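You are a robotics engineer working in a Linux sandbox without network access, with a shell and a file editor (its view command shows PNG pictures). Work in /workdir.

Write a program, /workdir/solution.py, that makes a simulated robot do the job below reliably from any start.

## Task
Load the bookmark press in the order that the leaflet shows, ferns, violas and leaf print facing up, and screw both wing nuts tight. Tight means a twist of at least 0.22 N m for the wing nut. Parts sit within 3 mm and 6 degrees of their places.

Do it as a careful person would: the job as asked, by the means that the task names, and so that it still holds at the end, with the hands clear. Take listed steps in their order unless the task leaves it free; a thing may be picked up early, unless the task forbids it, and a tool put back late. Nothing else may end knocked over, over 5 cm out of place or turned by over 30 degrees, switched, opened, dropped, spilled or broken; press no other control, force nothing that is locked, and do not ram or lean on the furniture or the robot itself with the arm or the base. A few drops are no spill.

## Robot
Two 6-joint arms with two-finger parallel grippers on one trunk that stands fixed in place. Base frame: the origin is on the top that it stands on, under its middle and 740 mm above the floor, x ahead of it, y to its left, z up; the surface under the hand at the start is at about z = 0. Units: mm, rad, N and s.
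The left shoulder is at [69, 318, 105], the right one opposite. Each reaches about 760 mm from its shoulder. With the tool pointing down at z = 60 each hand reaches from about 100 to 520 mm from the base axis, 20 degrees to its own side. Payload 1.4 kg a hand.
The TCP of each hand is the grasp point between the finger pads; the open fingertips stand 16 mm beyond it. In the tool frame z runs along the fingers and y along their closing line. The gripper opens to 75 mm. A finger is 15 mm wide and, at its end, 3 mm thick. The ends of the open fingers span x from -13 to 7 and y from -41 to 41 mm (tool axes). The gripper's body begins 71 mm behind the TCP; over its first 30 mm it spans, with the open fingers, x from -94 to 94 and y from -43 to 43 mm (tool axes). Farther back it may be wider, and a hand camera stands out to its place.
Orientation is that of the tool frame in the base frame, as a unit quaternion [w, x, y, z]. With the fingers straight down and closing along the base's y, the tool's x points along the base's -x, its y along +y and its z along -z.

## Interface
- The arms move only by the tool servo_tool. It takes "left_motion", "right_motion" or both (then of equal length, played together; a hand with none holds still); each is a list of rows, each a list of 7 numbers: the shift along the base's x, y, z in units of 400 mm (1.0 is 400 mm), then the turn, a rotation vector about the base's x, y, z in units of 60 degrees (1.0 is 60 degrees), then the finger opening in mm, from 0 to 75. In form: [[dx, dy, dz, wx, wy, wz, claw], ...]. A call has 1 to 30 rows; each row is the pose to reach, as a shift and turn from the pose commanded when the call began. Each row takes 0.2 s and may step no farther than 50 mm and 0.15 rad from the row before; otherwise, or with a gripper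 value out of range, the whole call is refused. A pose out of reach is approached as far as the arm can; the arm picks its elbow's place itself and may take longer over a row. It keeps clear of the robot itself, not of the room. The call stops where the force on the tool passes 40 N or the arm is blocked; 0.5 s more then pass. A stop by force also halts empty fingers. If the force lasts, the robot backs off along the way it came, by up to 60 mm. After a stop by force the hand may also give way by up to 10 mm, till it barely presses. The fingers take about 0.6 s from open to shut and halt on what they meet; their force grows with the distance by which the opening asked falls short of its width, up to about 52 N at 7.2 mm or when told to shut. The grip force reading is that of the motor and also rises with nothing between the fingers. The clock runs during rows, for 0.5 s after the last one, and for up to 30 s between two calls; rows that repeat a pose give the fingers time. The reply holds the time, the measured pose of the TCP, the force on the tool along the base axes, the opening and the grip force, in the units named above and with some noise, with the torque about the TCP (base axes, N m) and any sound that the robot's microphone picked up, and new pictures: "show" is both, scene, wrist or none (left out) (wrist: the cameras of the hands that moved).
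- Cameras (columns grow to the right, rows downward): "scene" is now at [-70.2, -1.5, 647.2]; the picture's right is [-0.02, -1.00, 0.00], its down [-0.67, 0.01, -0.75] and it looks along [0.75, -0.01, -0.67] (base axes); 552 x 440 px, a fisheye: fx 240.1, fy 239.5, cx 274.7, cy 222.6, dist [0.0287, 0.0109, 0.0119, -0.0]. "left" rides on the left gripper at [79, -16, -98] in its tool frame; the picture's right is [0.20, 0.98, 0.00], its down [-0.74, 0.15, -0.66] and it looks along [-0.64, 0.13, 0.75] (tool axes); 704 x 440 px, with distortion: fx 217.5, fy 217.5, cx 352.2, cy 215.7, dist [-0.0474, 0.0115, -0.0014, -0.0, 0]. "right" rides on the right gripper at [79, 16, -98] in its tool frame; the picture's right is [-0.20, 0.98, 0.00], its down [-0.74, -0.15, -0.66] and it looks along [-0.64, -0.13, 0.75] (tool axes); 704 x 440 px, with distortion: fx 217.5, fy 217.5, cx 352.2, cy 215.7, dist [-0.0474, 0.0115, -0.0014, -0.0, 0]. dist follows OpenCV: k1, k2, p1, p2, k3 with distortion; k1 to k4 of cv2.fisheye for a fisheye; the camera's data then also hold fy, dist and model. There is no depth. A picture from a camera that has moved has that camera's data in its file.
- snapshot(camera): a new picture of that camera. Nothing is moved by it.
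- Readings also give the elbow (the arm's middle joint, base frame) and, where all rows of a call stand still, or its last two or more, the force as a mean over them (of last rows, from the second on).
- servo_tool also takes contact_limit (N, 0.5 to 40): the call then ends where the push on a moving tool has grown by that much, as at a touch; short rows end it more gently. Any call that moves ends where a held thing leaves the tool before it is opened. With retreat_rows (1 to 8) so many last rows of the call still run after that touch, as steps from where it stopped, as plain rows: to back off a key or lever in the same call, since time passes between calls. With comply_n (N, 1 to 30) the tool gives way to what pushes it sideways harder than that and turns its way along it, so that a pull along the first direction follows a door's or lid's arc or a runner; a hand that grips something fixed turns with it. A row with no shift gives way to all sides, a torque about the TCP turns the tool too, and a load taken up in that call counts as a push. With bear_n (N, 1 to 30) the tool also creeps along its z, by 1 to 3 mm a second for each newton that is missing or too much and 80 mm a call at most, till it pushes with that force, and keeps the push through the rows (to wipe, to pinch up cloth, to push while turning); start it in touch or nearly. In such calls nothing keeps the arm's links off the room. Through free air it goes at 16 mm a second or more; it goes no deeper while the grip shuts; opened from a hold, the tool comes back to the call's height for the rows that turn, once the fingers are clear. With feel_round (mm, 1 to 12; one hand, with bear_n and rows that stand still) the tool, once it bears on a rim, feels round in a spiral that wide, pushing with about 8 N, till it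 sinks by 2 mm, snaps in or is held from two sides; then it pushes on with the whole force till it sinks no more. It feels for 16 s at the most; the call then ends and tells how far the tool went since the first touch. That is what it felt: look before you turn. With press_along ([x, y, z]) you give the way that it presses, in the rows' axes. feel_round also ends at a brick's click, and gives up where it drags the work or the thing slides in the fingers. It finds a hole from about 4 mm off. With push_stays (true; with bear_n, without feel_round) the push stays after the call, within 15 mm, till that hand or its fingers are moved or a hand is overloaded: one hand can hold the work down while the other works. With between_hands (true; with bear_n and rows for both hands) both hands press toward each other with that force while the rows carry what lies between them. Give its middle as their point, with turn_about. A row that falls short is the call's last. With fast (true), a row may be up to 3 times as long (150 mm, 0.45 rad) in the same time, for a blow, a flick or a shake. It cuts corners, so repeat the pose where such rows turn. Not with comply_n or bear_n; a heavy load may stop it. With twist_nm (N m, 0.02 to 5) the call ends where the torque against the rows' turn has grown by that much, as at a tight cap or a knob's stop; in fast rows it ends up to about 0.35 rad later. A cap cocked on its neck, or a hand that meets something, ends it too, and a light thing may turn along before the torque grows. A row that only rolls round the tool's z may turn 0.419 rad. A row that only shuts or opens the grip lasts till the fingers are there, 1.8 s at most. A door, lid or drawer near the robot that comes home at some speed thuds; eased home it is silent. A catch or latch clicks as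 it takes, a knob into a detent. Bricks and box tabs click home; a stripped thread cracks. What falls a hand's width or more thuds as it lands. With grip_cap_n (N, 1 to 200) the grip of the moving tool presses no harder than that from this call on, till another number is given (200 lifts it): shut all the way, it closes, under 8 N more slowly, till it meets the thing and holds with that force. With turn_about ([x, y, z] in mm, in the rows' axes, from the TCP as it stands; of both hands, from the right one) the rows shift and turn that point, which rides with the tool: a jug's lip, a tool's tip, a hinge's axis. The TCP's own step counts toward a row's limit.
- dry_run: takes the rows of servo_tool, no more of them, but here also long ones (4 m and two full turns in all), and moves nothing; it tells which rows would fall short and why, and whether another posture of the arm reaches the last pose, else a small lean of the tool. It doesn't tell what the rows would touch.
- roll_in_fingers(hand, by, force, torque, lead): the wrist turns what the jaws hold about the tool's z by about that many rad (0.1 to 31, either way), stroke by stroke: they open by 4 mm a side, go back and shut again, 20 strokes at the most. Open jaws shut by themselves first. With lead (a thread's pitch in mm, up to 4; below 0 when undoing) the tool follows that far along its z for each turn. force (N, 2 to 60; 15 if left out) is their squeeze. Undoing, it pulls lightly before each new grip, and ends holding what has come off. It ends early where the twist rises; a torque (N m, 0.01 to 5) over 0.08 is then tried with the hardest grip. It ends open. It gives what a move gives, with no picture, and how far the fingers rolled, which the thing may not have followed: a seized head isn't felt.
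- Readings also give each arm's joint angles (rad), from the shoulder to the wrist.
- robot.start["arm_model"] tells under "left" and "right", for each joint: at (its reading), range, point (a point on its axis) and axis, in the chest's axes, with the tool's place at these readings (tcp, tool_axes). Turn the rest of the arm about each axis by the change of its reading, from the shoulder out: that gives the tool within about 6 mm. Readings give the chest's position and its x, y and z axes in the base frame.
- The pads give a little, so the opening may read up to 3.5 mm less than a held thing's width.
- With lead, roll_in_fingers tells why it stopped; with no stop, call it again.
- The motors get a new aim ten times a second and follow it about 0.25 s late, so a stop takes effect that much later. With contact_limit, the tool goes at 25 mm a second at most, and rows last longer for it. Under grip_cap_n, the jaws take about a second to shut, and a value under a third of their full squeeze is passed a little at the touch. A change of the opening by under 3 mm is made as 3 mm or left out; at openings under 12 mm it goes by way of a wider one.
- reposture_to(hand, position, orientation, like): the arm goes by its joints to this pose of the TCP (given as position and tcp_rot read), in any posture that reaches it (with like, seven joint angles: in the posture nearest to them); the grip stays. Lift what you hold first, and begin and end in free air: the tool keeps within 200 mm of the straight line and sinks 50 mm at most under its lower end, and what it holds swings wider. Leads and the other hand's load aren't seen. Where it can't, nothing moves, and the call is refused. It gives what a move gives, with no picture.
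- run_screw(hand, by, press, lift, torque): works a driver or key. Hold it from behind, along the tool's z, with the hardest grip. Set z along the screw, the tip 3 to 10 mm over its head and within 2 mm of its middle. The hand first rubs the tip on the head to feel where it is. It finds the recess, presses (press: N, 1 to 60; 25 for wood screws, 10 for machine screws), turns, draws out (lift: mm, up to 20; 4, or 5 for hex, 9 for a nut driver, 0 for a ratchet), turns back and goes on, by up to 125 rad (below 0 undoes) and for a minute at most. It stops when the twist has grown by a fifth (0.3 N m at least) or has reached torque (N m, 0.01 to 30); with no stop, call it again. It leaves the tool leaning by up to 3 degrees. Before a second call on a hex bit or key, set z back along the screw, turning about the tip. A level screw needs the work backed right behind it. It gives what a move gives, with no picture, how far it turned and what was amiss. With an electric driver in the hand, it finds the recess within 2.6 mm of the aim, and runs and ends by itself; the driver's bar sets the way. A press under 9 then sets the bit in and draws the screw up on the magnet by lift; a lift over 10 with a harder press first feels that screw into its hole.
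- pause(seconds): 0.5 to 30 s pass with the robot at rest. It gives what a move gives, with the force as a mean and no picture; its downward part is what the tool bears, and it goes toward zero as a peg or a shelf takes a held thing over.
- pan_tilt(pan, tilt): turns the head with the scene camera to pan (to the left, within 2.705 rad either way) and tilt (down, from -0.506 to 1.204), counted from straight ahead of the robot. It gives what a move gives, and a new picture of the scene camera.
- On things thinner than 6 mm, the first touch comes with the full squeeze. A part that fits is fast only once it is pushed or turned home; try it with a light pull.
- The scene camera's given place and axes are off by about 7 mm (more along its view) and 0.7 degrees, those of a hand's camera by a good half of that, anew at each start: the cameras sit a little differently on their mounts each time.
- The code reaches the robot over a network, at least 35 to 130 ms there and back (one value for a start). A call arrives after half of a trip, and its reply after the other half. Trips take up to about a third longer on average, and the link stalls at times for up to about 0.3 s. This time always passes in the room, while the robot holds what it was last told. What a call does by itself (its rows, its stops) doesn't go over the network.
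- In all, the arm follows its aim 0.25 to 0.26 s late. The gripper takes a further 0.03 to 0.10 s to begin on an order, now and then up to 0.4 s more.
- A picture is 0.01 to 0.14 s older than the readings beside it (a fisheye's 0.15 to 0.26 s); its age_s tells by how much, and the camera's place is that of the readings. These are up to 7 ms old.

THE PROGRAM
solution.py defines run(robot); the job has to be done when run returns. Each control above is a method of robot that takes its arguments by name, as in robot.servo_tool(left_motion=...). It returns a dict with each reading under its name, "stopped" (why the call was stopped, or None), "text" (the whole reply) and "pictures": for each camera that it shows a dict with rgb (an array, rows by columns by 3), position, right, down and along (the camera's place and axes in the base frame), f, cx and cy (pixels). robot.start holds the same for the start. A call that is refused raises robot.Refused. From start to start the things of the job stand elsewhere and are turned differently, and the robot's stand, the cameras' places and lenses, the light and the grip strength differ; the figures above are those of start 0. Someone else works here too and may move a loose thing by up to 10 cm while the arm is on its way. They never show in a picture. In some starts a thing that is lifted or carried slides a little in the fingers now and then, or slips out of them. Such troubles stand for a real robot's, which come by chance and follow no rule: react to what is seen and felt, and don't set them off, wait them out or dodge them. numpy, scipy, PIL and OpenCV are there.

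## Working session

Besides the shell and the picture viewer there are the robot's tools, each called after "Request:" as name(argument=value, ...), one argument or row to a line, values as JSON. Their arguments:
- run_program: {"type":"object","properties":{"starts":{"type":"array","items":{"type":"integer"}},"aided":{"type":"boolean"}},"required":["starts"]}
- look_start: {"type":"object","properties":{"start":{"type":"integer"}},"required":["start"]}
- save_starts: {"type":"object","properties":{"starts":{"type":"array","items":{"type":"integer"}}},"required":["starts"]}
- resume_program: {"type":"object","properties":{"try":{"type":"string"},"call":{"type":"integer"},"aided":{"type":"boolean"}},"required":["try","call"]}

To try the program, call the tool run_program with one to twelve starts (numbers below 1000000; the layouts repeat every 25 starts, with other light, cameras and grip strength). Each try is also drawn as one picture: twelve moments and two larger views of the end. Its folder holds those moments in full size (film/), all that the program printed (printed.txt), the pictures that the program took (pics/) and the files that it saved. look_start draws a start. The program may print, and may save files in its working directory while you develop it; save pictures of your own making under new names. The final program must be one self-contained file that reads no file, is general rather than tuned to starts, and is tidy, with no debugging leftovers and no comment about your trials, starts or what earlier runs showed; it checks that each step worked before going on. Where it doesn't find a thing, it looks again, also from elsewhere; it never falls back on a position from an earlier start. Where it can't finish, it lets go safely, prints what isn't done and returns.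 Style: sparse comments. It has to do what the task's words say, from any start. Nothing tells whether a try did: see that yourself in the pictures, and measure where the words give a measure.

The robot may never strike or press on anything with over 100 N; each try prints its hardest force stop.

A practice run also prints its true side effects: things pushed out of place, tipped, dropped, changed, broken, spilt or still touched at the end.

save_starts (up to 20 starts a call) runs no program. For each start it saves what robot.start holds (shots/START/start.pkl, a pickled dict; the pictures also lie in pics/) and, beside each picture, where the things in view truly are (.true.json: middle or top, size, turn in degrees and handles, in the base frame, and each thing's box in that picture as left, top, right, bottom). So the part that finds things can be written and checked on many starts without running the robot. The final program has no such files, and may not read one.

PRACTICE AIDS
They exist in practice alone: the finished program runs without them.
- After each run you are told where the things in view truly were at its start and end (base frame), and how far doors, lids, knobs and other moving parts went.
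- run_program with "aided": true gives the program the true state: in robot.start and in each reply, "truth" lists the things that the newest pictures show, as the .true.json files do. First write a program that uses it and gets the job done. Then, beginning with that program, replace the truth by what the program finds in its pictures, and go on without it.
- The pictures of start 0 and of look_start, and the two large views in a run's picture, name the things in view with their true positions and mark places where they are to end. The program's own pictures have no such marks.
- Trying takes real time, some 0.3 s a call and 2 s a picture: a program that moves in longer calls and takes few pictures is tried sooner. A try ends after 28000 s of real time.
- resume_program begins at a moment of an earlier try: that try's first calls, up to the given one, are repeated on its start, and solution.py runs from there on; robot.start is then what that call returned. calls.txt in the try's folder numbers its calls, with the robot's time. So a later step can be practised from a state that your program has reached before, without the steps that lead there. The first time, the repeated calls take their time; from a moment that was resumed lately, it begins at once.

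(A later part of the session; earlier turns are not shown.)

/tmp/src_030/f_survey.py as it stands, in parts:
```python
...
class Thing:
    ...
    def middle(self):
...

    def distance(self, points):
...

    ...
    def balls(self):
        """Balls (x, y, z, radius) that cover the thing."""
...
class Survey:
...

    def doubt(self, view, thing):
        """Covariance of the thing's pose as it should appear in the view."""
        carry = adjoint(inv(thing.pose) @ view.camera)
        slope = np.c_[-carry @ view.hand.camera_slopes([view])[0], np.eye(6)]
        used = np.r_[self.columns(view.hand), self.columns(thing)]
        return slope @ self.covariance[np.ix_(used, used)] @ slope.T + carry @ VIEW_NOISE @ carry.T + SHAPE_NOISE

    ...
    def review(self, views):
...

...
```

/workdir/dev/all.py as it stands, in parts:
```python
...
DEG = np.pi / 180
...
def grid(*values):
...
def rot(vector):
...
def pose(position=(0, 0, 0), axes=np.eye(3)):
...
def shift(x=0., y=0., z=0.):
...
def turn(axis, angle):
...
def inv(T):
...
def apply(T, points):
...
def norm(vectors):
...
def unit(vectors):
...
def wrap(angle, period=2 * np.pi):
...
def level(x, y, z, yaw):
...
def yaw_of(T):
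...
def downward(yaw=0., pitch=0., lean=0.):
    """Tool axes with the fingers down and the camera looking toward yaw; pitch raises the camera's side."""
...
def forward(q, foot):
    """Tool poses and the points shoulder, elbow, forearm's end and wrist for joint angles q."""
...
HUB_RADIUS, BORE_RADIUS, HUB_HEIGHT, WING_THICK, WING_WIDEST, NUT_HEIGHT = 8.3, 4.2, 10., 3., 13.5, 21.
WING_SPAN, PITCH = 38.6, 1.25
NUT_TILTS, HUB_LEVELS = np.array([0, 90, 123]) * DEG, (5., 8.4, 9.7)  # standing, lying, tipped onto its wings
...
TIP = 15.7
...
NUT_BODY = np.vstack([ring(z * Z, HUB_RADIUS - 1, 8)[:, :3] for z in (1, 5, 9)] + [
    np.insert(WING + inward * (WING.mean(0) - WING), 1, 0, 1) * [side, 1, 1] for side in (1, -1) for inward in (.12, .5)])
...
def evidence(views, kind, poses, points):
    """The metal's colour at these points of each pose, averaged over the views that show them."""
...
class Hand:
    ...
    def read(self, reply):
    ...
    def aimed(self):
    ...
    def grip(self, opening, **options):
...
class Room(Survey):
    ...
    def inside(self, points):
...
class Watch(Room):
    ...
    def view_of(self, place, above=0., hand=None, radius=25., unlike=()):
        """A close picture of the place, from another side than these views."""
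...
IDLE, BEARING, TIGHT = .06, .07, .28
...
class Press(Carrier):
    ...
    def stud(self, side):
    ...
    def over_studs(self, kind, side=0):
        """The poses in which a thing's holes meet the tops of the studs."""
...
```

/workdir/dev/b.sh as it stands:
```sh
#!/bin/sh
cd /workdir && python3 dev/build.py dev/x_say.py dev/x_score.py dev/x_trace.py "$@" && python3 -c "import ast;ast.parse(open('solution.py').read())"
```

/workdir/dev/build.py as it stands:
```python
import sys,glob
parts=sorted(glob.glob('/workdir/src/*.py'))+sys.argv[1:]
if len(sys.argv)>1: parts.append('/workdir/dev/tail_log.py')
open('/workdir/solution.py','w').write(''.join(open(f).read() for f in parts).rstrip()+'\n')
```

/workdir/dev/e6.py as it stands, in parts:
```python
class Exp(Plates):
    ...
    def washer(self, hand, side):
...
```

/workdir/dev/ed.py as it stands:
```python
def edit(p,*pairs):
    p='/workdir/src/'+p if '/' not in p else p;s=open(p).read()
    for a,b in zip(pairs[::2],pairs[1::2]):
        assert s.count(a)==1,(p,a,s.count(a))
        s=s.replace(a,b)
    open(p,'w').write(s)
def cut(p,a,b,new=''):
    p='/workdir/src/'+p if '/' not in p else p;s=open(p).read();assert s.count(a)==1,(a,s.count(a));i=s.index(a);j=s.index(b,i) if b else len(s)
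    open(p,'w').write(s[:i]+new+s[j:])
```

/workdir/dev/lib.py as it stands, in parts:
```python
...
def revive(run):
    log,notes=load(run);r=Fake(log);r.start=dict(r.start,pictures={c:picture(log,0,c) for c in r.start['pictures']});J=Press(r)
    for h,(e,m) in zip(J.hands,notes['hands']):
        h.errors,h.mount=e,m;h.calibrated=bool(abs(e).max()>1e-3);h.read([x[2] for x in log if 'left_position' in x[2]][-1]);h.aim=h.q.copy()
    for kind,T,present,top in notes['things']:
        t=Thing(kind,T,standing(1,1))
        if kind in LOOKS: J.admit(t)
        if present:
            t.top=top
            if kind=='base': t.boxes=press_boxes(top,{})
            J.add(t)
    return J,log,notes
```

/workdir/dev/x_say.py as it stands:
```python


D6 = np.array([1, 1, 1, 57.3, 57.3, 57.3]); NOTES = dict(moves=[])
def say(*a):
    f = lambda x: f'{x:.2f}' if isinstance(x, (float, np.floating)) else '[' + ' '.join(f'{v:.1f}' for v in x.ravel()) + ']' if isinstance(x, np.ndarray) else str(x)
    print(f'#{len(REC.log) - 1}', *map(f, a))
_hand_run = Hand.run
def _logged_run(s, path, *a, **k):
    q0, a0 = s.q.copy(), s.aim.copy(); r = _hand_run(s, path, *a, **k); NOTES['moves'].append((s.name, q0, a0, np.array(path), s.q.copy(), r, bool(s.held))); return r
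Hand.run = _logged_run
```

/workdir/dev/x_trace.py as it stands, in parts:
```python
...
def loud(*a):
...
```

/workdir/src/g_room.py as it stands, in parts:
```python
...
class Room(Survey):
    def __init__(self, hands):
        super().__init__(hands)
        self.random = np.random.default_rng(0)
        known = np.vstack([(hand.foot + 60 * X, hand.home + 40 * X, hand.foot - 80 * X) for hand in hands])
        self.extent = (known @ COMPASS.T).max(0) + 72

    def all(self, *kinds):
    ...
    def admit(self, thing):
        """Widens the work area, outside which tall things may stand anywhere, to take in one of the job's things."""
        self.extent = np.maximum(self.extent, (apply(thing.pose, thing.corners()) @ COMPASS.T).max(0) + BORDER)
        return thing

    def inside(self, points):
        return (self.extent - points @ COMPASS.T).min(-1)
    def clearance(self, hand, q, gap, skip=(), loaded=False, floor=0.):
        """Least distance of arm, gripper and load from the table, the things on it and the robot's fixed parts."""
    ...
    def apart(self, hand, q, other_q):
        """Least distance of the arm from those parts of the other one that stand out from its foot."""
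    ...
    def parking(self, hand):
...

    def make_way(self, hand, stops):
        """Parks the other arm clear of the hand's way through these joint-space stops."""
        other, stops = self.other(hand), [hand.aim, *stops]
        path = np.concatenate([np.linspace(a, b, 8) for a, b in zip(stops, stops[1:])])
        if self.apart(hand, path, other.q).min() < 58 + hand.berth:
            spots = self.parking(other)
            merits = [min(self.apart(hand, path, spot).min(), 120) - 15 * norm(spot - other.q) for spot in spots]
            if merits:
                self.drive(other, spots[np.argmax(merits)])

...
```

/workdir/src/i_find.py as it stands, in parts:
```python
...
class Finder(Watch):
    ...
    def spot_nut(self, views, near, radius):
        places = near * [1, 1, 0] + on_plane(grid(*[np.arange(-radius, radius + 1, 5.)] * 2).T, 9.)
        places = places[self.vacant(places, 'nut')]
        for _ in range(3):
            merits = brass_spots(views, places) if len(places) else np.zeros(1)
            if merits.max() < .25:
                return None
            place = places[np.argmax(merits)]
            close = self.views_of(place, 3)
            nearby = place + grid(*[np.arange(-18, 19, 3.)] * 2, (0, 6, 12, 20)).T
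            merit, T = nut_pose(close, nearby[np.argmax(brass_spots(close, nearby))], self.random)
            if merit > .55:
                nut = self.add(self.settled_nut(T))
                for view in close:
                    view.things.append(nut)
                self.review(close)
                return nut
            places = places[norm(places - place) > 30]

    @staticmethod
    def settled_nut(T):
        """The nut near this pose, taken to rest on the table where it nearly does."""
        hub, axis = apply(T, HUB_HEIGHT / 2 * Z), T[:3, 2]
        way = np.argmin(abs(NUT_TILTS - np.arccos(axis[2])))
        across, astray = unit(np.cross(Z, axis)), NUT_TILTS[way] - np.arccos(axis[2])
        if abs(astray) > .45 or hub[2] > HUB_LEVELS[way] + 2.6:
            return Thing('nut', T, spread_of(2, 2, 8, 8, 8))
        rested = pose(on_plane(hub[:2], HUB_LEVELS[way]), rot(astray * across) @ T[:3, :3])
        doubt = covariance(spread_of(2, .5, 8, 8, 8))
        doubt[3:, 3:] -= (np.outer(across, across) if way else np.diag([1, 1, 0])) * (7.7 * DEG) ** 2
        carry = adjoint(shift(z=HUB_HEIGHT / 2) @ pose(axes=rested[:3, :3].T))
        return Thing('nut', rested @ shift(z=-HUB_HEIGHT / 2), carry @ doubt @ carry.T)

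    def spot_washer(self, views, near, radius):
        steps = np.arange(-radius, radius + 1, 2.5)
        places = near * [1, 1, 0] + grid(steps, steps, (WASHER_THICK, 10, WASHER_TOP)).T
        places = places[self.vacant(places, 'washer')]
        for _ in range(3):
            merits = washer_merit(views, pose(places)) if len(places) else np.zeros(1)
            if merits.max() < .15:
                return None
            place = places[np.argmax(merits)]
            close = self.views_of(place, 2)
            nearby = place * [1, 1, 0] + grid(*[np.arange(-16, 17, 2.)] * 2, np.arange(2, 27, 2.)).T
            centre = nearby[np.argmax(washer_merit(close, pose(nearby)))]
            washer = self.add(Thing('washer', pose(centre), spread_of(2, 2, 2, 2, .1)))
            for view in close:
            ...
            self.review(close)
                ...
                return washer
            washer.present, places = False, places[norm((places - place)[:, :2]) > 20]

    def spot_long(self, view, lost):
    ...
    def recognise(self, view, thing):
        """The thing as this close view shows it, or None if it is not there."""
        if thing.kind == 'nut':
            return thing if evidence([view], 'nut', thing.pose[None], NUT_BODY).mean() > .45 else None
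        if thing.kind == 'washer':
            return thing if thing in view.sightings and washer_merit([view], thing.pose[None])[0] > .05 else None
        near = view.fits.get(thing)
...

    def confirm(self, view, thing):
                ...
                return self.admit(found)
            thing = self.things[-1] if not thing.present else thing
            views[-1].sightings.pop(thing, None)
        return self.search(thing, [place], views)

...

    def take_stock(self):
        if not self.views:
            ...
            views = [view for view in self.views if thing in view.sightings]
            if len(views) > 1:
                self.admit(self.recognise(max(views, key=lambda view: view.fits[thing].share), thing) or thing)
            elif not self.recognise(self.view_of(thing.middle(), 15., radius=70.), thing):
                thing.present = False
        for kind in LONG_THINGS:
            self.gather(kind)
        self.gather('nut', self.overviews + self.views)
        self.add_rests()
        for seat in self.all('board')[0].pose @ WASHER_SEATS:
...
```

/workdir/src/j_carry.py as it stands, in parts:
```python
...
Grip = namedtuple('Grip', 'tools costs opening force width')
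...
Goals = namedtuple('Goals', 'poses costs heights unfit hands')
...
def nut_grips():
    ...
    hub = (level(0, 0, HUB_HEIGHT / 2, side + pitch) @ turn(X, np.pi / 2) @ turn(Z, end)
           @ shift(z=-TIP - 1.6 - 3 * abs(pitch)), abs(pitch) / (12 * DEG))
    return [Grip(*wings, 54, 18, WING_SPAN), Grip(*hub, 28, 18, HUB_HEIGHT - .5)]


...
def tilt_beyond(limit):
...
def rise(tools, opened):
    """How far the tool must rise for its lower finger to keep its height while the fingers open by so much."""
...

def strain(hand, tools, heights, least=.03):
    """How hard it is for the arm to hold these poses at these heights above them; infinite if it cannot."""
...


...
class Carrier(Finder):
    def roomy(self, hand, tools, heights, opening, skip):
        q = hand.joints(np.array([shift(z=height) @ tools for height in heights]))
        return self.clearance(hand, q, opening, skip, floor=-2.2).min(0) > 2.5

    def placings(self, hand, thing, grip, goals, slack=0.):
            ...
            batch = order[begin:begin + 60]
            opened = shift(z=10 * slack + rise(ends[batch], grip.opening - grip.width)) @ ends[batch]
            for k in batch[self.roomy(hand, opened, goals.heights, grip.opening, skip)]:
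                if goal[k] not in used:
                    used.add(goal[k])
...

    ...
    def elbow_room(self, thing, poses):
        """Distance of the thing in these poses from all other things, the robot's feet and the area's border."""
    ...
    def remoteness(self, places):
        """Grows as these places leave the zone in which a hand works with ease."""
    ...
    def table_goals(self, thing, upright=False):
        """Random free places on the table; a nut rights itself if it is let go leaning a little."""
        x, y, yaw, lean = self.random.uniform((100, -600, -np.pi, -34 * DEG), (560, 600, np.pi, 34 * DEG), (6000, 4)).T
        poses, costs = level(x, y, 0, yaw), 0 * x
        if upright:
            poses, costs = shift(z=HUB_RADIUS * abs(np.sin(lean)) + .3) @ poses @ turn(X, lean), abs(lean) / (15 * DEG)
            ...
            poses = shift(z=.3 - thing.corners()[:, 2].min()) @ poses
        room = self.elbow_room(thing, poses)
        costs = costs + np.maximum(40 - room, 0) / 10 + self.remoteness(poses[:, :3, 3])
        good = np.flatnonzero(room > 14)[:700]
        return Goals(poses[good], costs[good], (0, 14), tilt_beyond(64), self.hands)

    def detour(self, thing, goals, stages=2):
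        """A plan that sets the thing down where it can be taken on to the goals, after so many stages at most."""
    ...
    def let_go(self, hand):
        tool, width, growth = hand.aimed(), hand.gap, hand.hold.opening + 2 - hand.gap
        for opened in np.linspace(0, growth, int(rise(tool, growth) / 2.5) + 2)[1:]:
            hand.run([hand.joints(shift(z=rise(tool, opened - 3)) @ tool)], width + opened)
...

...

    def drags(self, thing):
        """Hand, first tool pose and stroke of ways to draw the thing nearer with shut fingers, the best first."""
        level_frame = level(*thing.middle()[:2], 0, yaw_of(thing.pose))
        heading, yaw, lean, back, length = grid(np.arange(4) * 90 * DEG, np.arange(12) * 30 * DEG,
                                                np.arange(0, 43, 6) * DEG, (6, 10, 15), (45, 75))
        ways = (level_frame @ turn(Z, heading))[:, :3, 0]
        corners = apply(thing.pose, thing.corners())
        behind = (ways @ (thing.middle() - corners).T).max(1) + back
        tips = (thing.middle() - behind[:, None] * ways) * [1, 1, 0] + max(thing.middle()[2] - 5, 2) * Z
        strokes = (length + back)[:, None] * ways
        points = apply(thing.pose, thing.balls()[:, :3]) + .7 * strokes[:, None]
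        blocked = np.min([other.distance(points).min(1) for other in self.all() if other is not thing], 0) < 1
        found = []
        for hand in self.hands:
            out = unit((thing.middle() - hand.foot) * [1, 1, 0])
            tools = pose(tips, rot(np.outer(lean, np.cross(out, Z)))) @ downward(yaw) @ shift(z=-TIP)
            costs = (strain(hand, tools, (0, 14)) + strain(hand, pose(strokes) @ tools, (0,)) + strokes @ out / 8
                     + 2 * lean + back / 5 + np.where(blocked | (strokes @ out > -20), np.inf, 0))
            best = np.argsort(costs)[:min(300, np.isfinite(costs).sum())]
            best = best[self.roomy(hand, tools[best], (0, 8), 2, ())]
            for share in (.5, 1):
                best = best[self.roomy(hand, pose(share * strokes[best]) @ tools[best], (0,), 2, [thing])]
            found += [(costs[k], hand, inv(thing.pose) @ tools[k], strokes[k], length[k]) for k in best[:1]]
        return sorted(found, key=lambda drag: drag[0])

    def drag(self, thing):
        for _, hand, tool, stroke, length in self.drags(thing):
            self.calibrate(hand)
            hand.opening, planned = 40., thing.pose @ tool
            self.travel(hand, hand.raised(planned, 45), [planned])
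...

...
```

```bash
cd /workdir && python3 - <<'E'
exec(open('dev/ed.py').read())
edit('g_room.py',"max(0) + 72","max(0) + 80",
'''    def make_way(self, hand, stops):''','''    def unhindered(self, hand, q):
        """At which of these postures the other arm is out of the way or can be parked so."""
        other = self.other(hand)
        good = self.apart(hand, q, other.q) > 45
        if not good.all():
            spots = self.parking(other)
            away = norm(forward(spots, other.foot)[0][:, :3, 3] - forward(q[~good], hand.foot)[0][:, :3, 3].mean(0))
            for spot in spots[np.argsort(-away)[:3]]:
                good |= self.apart(hand, q, spot) > 45
        return good

    def make_way(self, hand, stops):''')
edit('f_survey.py','''    def doubt(self, view, thing):''','''    def forget(self, thing):
        """Drops a thing that was never really there."""
        thing.present = False
        for view in self.views:
            view.sightings.pop(thing, None)
            view.things = [other for other in view.things if other is not thing]

    def doubt(self, view, thing):''')
edit('i_find.py','''                self.review(close)
                return nut
            places = places[norm(places - place) > 30]
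''','''                self.review(close)
                if sum(nut in view.sightings for view in close) > 1:
                    return nut
                self.forget(nut)
            else:
                places = places[norm(places - place) > 30]
''','''        hub, axis = apply(T, HUB_HEIGHT / 2 * Z), T[:3, 2]
        way = np.argmin(abs(NUT_TILTS - np.arccos(axis[2])))
        across, astray = unit(np.cross(Z, axis)), NUT_TILTS[way] - np.arccos(axis[2])
''','''        hub, tilt = apply(T, HUB_HEIGHT / 2 * Z), np.arctan2(norm(T[:2, 2]), T[2, 2])
        way = np.argmin(abs(NUT_TILTS - tilt))
        across, astray = unit(np.cross(Z, T[:3, 2])), NUT_TILTS[way] - tilt
''','''            washer.present, places = False, places[norm((places - place)[:, :2]) > 20]
''','''            self.forget(washer)
            places = places[norm((places - place)[:, :2]) > 20]
''','''                        return thing
                thing.present = False
''','''                        return thing
                self.forget(thing)
''','''        if thing.kind == 'nut':
            return thing if evidence([view], 'nut', thing.pose[None], NUT_BODY).mean() > .45 else None
''','''        if thing.kind == 'nut':
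            brass = evidence([view], 'nut', thing.pose[None], NUT_BODY).mean()
            return thing if thing in view.sightings and brass + view.fits[thing].score > .9 else None
''','''            if len(views) > 1:
                self.admit(self.recognise(max(views, key=lambda view: view.fits[thing].share), thing) or thing)
            elif not self.recognise(self.view_of(thing.middle(), 15., radius=70.), thing):
                thing.present = False
''','''            if len(views) > 1:
                self.recognise(max(views, key=lambda view: view.fits[thing].share), thing)
                thing = self.latest(thing)
            if len(views) < 2 or not self.clearly_seen(thing):
                self.recognise(self.view_of(thing.middle(), 15., radius=70.), thing)
                thing = self.latest(thing)
            (self.admit if self.clearly_seen(thing) else self.forget)(thing)
''','''    def take_stock(self):''','''    def clearly_seen(self, thing):
        fits = [view.fits[thing] for view in self.views if thing in view.sightings]
        return any(fit.score > .56 and fit.share > .6 for fit in fits)

    def take_stock(self):''','''            thing = self.things[-1] if not thing.present else thing
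''','''            thing = self.latest(thing)
''')
edit('f_survey.py','''    def forget(self, thing):''','''    def latest(self, thing):
        """The thing, or the one that has just taken over from it."""
        return thing if thing.present else self.things[-1]

    def forget(self, thing):''')
edit('j_carry.py','''           @ shift(z=-TIP - 1.6 - 3 * abs(pitch)), abs(pitch) / (12 * DEG))
    return [Grip(*wings, 54, 18, WING_SPAN), Grip(*hub, 28, 18, HUB_HEIGHT - .5)]
''','''           @ shift(z=-TIP - 2.8 - 3 * abs(pitch)))
    return [Grip(*wings, 54, 18, WING_SPAN)] + [Grip(hub, abs(pitch) / (12 * DEG) + cost, opening, 18, HUB_HEIGHT - .5)
                                                for opening, cost in ((26, 0), (16, 3))]
''','''        tool, width, growth = hand.aimed(), hand.gap, hand.hold.opening + 2 - hand.gap
''','''        tool, width, growth = hand.aimed(), hand.gap, parting(hand.hold) + 2 - hand.gap
''','''def strain(hand''','''def parting(grip):
    """How far the fingers open to let go."""
    return max(grip.opening, 28)


def strain(hand''','''            opened = shift(z=10 * slack + rise(ends[batch], grip.opening - grip.width)) @ ends[batch]
            for k in batch[self.roomy(hand, opened, goals.heights, grip.opening, skip)]:
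''','''            opened = shift(z=10 * slack + rise(ends[batch], parting(grip) - grip.width)) @ ends[batch]
            for k in batch[self.roomy(hand, opened, goals.heights, parting(grip), skip)]:
''','''        return self.clearance(hand, q, opening, skip, floor=-2.2).min(0) > 2.5
''','''        good = self.clearance(hand, q, opening, skip, floor=-2.2).min(0) > 2.5
        if good.any():
            good[good] = self.unhindered(hand, q[-1, good])
        return good
''')
cut('j_carry.py','    def drags(self, thing):','    def drag(self, thing):','''    def drags(self, thing):
        """Hand, first tool pose and stroke of ways to push the thing to a handier place, the best first."""
        level_frame = level(*thing.middle()[:2], 0, yaw_of(thing.pose))
        heading, yaw, lean, back, length = grid(np.arange(0, 360, 90 if thing.print else 45) * DEG,
                                                np.arange(12) * 30 * DEG, np.arange(0, 43, 6) * DEG, (6, 10, 15), (45, 75))
        ways = (level_frame @ turn(Z, heading))[:, :3, 0]
        corners = apply(thing.pose, thing.corners())
        behind = (ways @ (thing.middle() - corners).T).max(1) + back
        tips = (thing.middle() - behind[:, None] * ways) * [1, 1, 0] + max(thing.middle()[2] - 5, 2) * Z
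        strokes, moves = (length + back)[:, None] * ways, np.vstack([0 * Z, length[:, None] * ways])
        points = apply(thing.pose, thing.balls()[:, :3]) + np.multiply.outer((.25, .5, .75, 1), moves[1:, None])
        blocked = np.min([other.distance(points).min((0, 2)) for other in self.all() if other is not thing], 0) < 1
        hardship = 4 * self.remoteness(thing.middle() + moves)
        if not thing.print:
            hardship += np.maximum(30 - self.elbow_room(thing, pose(moves) @ thing.pose), 0) / 2
        hardship = np.where(blocked | (hardship[1:] > hardship[0] - 1), np.inf, hardship[1:])
        found = []
        for hand in self.hands:
            out = unit((thing.middle() - hand.foot) * [1, 1, 0])
            tools = pose(tips, rot(np.outer(lean, np.cross(out, Z)))) @ downward(yaw) @ shift(z=-TIP)
            costs = strain(hand, tools, (0, 14)) + strain(hand, pose(strokes) @ tools, (0,)) + 2 * lean + back / 5 + hardship
            best = np.argsort(costs)[:min(500, np.isfinite(costs).sum())]
            best = best[self.roomy(hand, tools[best], (0, 8), 2, ())]
            for share in (.33, .67, 1):
                best = best[self.roomy(hand, pose(share * strokes[best]) @ tools[best], (0,), 2, [thing])]
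            found += [(costs[k], hand, inv(thing.pose) @ tools[k], strokes[k], length[k]) for k in best[:1]]
        return sorted(found, key=lambda drag: drag[0])

''')
E
cat dev/p1.py; cd dev; cat > v2.py <<'E'
from lib import *
J,log,notes=revive('038_start4')
nut=J.all('nut')[0]
t=time.time();p=J.detour(nut,J.over_studs('nut',-1));print(p and (p.cost,p.grip.opening,p.goal[:3,3]),time.time()-t)
t=time.time();print([(d[0],d[1].name,d[3]) for d in J.drags(nut)],time.time()-t)
E
python3 v2.py
```

```text
"offline planning over the layouts with the true places"
from lib import *
exec(open('x_truth.py').read())
class R: pass
def full_truth(n):
    import os
    out={(t['name'],tuple(t['centre'])):t for t in all_truth(n)}
    if os.path.exists(f'truth{n}.json'): return json.load(open(f'truth{n}.json'))
    return list(out.values())
def job(n):
    r=R();r.start=pickle.load(open(f'../shots/{n}/start.pkl','rb'));J=Press(r);from_truth(J,full_truth(n),0)
    for t in J.all():
        if t.kind not in('leaflet','rest'): J.admit(t)
    for k in J.loose: J.loose[k]=len(J.all(k))
    for h in J.hands: h.calibrated=True
    return J
def describe(p):
    if p.thing.kind in THICKNESS:
        T=p.tool@shift(z=TIP);return f'{p.hand.name[0]}{p.cost:.0f}'+(f'(x{T[0,3]:.0f} z{T[2,3]:.0f} p{abs(T[0,2])*57:.0f} l{abs(T[1,2])*57:.0f})' if p.cost>7.5 else '')
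    return f'{p.hand.name[0]}{p.cost:.0f}'+(('H' if p.grip.width<12 else 'W')+f'{tilt_of(p.thing.pose@p.tool)/DEG:.0f}/{tilt_of(p.goal@p.tool)/DEG:.0f}/{np.arccos(p.goal[2,2])/DEG:.0f}' if p.thing.kind=='nut' and p.goal[2,3]<40 else '')
def sim_fetch(J,kind,goals):
    s=''
    for _ in range(5):
        things=J.all(kind)
        d=sorted((p for t in things for p in J.plans(t,goals())),key=lambda p:p.cost)
        if d: d[0].thing.present=False;return s+describe(d[0]),d[0]
        d=sorted(filter(None,(J.detour(t,goals()) for t in things)),key=lambda p:p.cost)
        if d:
            d[0].thing.present=False;J.add(settled(d[0].thing,d[0].goal));s+=describe(d[0])+'>';continue
        for t in things:
            g=J.drags(t)
            if g: _,h,tool,stroke,length=g[0];s+=f'drag{length:.0f}/{tilt_of(t.pose@tool)/DEG:.0f}>';J.renew(t,pose(length*unit(stroke))@t.pose,t.spread);break
        else: break
    if things: things[0].present=False
    return s+'FAIL',None
if __name__=='__main__':
  for n in map(int,sys.argv[1:]) if sys.argv[1:] else range(25):
    J=job(n);t0=time.time();out=[]
    def mp(poses,costs):
        b=J.base;s,p=sim_fetch(J,'base',lambda:Goals(poses,costs,(0,14),tilt_beyond(20),J.hands))
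        if p: m=log6(inv(b.pose)@p.goal);out.append(f'base {s} {norm(m[:2]):.0f}mm {m[5]/DEG:.0f}deg');J.add(settled(b,p.goal))
        else: b.present=True;out.append('base FAIL')
    J.move_press=mp
    try: J.place_press()
    except Trouble as e: out.append(str(e))
    for k in LAYERS:
        if J.all(k): out.append(k[:2]+':'+sim_fetch(J,k,partial(J.over_studs,k))[0])
        J.touched(k)
    for k in('washer','nut'):
        for side in(1,-1):
            try:
                if J.all(k): out.append(k[:2]+':'+sim_fetch(J,k,partial(J.over_studs,k,side))[0])
            except Trouble as e: out.append(str(e))
    print(n,*out,f'{time.time()-t0:.0f}s',flush=True)
(np.float64(14.978277500562003), 26, array([ 120.54, -101.06,    4.88])) 0.4314606189727783
[] 0.5491814613342285
```

```bash
cd /workdir/dev; cat > v2.py <<'E'
from lib import *
J,log,notes=revive('038_start4')
nut=J.all('nut')[0]
ro=J.roomy
def r2(*a):
    g=ro(*a);print(a[0].name,len(g),g.sum());return g
J.roomy=r2
t=time.time();print([(d[0],d[1].name,d[3]) for d in J.drags(nut)],time.time()-t)
m=np.array([(0,0,0),(0,-45,0),(0,-75,0),(0,75,0),(50,-50,0)],float)
print(J.remoteness(nut.middle()+m),J.elbow_room(nut,pose(m)@nut.pose),J.inside(nut.middle()+m))
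E
python3 v2.py
```

```text
left 0 0
left 0 0
left 0 0
left 0 0
right 0 0
right 0 0
right 0 0
right 0 0
[] 0.7350599765777588
[1.6  1.03 0.72 2.82 2.56] [ -5.81  -5.81  -5.81  -5.81 -55.81] [126.16 126.16 126.16 126.16  76.16]
```

```bash
cd /workdir/dev; sed -i "s/if kind in LOOKS: J.admit(t)/if kind not in ('leaflet','rest'): J.admit(t)/" lib.py; python3 - <<'E'
exec(open('ed.py').read())
edit('j_carry.py','''        x, y, yaw, lean = self.random.uniform((100, -600, -np.pi, -34 * DEG), (560, 600, np.pi, 34 * DEG), (6000, 4)).T
        poses, costs = level(x, y, 0, yaw), 0 * x
''','''        x, y, yaw, lean = self.random.uniform((100, -600, -np.pi, -1), (560, 600, np.pi, 1), (12000, 4)).T
        poses, costs, lean = level(x, y, 0, yaw), 0 * x, np.cbrt(lean) * 33 * DEG
''','''        room = self.elbow_room(thing, poses)
        costs = costs + np.maximum(40 - room, 0) / 10 + self.remoteness(poses[:, :3, 3])
        good = np.flatnonzero(room > 14)[:700]
        return Goals(poses[good], costs[good], (0, 14), tilt_beyond(64), self.hands)
''','''        room = self.elbow_room(thing, poses)
        hardship = np.maximum(40 - room, 0) / 10 + self.remoteness(poses[:, :3, 3])
        good = np.argsort(hardship + 4 * self.random.random(len(x)))
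        good = good[room[good] > 14][:900]
        return Goals(poses[good], (costs + hardship)[good], (0, 14), tilt_beyond(64), self.hands)
''')
E
cat >> v2.py <<'E'
J.roomy=ro
t=time.time();p=J.detour(nut,J.over_studs('nut',-1));print(p and (p.cost,p.grip.opening,p.goal[:3,3]),time.time()-t)
E
python3 v2.py; (python3 p1.py 0 1 2 3 4 5 6 7 8 9 10 11 12 > /tmp/p1a.txt & python3 p1.py 13 14 15 16 17 18 19 20 21 22 23 24 > /tmp/p1b.txt; wait); cat /tmp/p1a.txt /tmp/p1b.txt
```

```text
left 0 0
left 0 0
left 0 0
left 0 0
right 0 0
right 0 0
right 0 0
right 0 0
[] 0.6940875053405762
[1.6  1.03 0.72 2.82 2.56] [ -1.19  10.79  14.13   4.47 -27.69] [162.73 151.73 143.97 160.15 102.14]
(np.float64(14.375720178739376), 16, array([ 217.68, -141.7 ,    4.48])) 0.6962296962738037
0 fe:l4 sp:l3 vi:l3 sp:l7 to:l3 wa:l3 nu:l6W30/50/10>l3 nu:l9H0/61/29>l3 6s
1 fe:l3 sp:l3 vi:l3 sp:l5 to:r5 wa:l4 wa:l3 nu:r6W25/38/27>l4 nu:r7W45/24/21>l3 10s
2 base r7 24mm 1deg fe:r5 sp:r4 vi:r4 sp:r5 to:r4 wa:r2 wa:r2 nu:r6W45/26/19>r3 nu:r6W35/47/8>r3 13s
3 base l6 59mm -8deg fe:l3 sp:l3 vi:l3 sp:l4 to:l3 wa:l3 wa:l4 nu:l6W10/50/30>l3 nu:l9H0/60/30>l4 12s
4 fe:l6 sp:r3 vi:r4 sp:l7 to:r5 wa:r3 wa:r4 nu:r7W10/47/33>r4 nu:r9H5/59/31>l4 10s
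5 base l4 35mm -6deg fe:l3 sp:l3 vi:l4 sp:r3 to:l5 wa:l3 nu:l6W20/52/18>l3 nu:l8H10/60/30>l3 12s
6 fe:l5 sp:l3 vi:l4 sp:l21(x-72 z-7 p23 l11) to:l3 wa:l3 wa:l4 nu:l7W25/37/28>l3 nu:l4W5/5/90>l6W30/36/24>l3 10s
7 fe:l6 sp:l3 vi:l3 sp:l9(x-28 z-6 p23 l0) to:l3 wa:l3 wa:l3 nu:l7H0/63/27>l3 nu:l7H5/60/30>l3 6s
8 fe:r3 sp:r3 vi:r3 sp:r4 to:r4 wa:r4 wa:r3 nu:r6W15/51/24>r3 nu:r7W10/52/28>r3 9s
9 base l4 22mm -5deg fe:l3 sp:l3 vi:l2 sp:l3 to:r5 wa:l3 wa:l3 nu:l6W20/46/24>l3 nu:l7H0/59/31>l3 11s
10 fe:r4 sp:r3 vi:r3 sp:r4 to:r8(x14 z-9 p0 l9) wa:r3 wa:r3 nu:r7H10/64/27>r3 6s
11 fe:l6 sp:l3 vi:l4 sp:l9(x-72 z-6 p23 l0) to:l3 wa:l3 nu:l6H0/61/29>l3 nu:l7H0/59/31>l3 4s
12 fe:l4 sp:l3 vi:l3 sp:l14(x-28 z-7 p0 l12) to:l5 wa:l3 wa:l3 nu:l6H0/61/29>l2 nu:l7H0/60/30>l4 6s
13 fe:l6 sp:l3 vi:l4 sp:l10(x0 z-8 p23 l5) to:l3 wa:l3 wa:l3 nu:l7H0/57/33>l3 nu:l7H0/60/30>l3 8s
14 fe:r4 sp:r4 vi:r4 sp:r4 to:r4 wa:r3 wa:r3 nu:r6H0/58/32>r2 nu:r7W10/48/32>r3 8s
15 fe:l4 sp:l4 vi:l3 sp:l4 to:l4 wa:l3 wa:l3 nu:l7H0/58/32>l3 nu:l9H0/61/29>l5 7s
16 fe:l6 sp:l3 vi:l4 sp:l19(x-20 z-7 p18 l8) to:l4 wa:l3 wa:l3 nu:l6W40/38/12>l3 nu:l7H0/59/31>l3 6s
17 fe:l7 sp:l3 vi:l5 sp:l10(x-72 z-6 p23 l0) to:l3 wa:l3 wa:l3 nu:l5W45/36/9>l3 nu:l8H5/63/27>l3 5s
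18 fe:l9(x-48 z-6 p23 l0) sp:l4 vi:l6 sp:drag75/36>l9(x-72 z-7 p18 l3) to:l4 wa:l3 wa:l3 nu:l6W35/42/13>l3 nu:l9H15/63/28>l3 6s
19 base l7 57mm 18deg fe:l4 sp:l3 vi:l3 sp:l6 to:l3 wa:l3 wa:l3 nu:l6W40/32/18>l3 nu:l6W20/41/29>l3 11s
20 fe:l5 sp:l3 vi:l4 sp:l6 to:l4 wa:l3 wa:l4 nu:l6W40/38/12>l3 nu:l8H0/59/31>l3 7s
21 base l7 45mm -31deg fe:l3 sp:l3 vi:l3 sp:r4 to:r5 wa:l4 nu:r6W25/41/24>l4 nu:l6W35/38/17>l3 16s
22 base r7 37mm 45deg fe:l3 sp:r3 vi:l3 sp:l3 to:r3 nu:l7H0/61/29>r3 nu:l8H10/60/30>l4 13s
23 fe:l6 sp:l3 vi:l4 sp:drag75/30>l6 to:l3 wa:l3 wa:l4 nu:l7H0/60/30>l3 7s
24 fe:l7 sp:l3 vi:l4 sp:drag75/36>l7 to:l4 wa:l3 wa:l4 nu:l6W30/39/21>l3 nu:l8H0/63/27>l3 9s
```

```bash
cd /workdir/dev; python3 - <<'E'
exec(open('ed.py').read())
edit('j_carry.py',"if other is not thing], 0) < 1\n","if other is not thing], 0) < -1\n")
E
python3 v2.py
```

```text
left 192 33
left 33 30
left 30 30
left 30 30
right 384 144
right 144 140
right 140 135
right 135 132
[(np.float64(16.872926916396157), 'right', array([  0.91, -80.99,   0.  ])), (np.float64(20.020419827163977), 'left', array([  0.91, -80.99,   0.  ]))] 0.8594396114349365
[1.6  1.03 0.72 2.82 2.56] [ -1.19  10.79  14.13   4.47 -27.69] [162.73 151.73 143.97 160.15 102.14]
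(np.float64(14.375720178739376), 16, array([ 217.68, -141.7 ,    4.48])) 0.7279305458068848
```

```bash
cd /workdir; cat > dev/x_more.py <<'E'


_twist = Press.twist
MORE = dict(on=False)
def _tw(s, hand, side):
    t = _twist(s, hand, side)
    if not MORE['on']: return t
    tr = REC._r.snapshot(camera=hand.name)['truth']; st = s.stud(side)[:3, 3]
    b = [x['yaw'] for x in tr if 'base' in x['name']]; n = [x['yaw'] for x in tr if x['name'] == 'wing nut' and norm(st[:2] - x['centre'][:2]) < 40]
    if not b or not n: MORE['rows'].append((t, 99, 99)); return t
    MORE.setdefault('b0', b[0]); MORE.setdefault('n0', n[0] - b[0])
    db, dn = -wrap(b[0] - MORE['b0'], 180), -wrap(n[0] - b[0] - MORE['n0'], 180)
    MORE['rows'].append((t, dn, db))
    return 9. if db >= 4 or t > .46 else 0.
Press.twist = _tw
_stroke2 = Press.stroke
def _str(s, hand, side, tools, width, force, limit=None):
    MORE.clear(); MORE.update(on=limit == TIGHT, rows=[])
    r = _stroke2(s, hand, side, tools, width, force, limit)
    if MORE['on']: loud('MORE idle', np.median(s.idle_twists[hand]), *[f'{t * 100:.0f}/{n:.0f}/{b:.0f}' for t, n, b in MORE['rows']])
    MORE['on'] = False
    return r
Press.stroke = _str
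E
dev/b.sh dev/x_more.py
```

```text
(no output)
```

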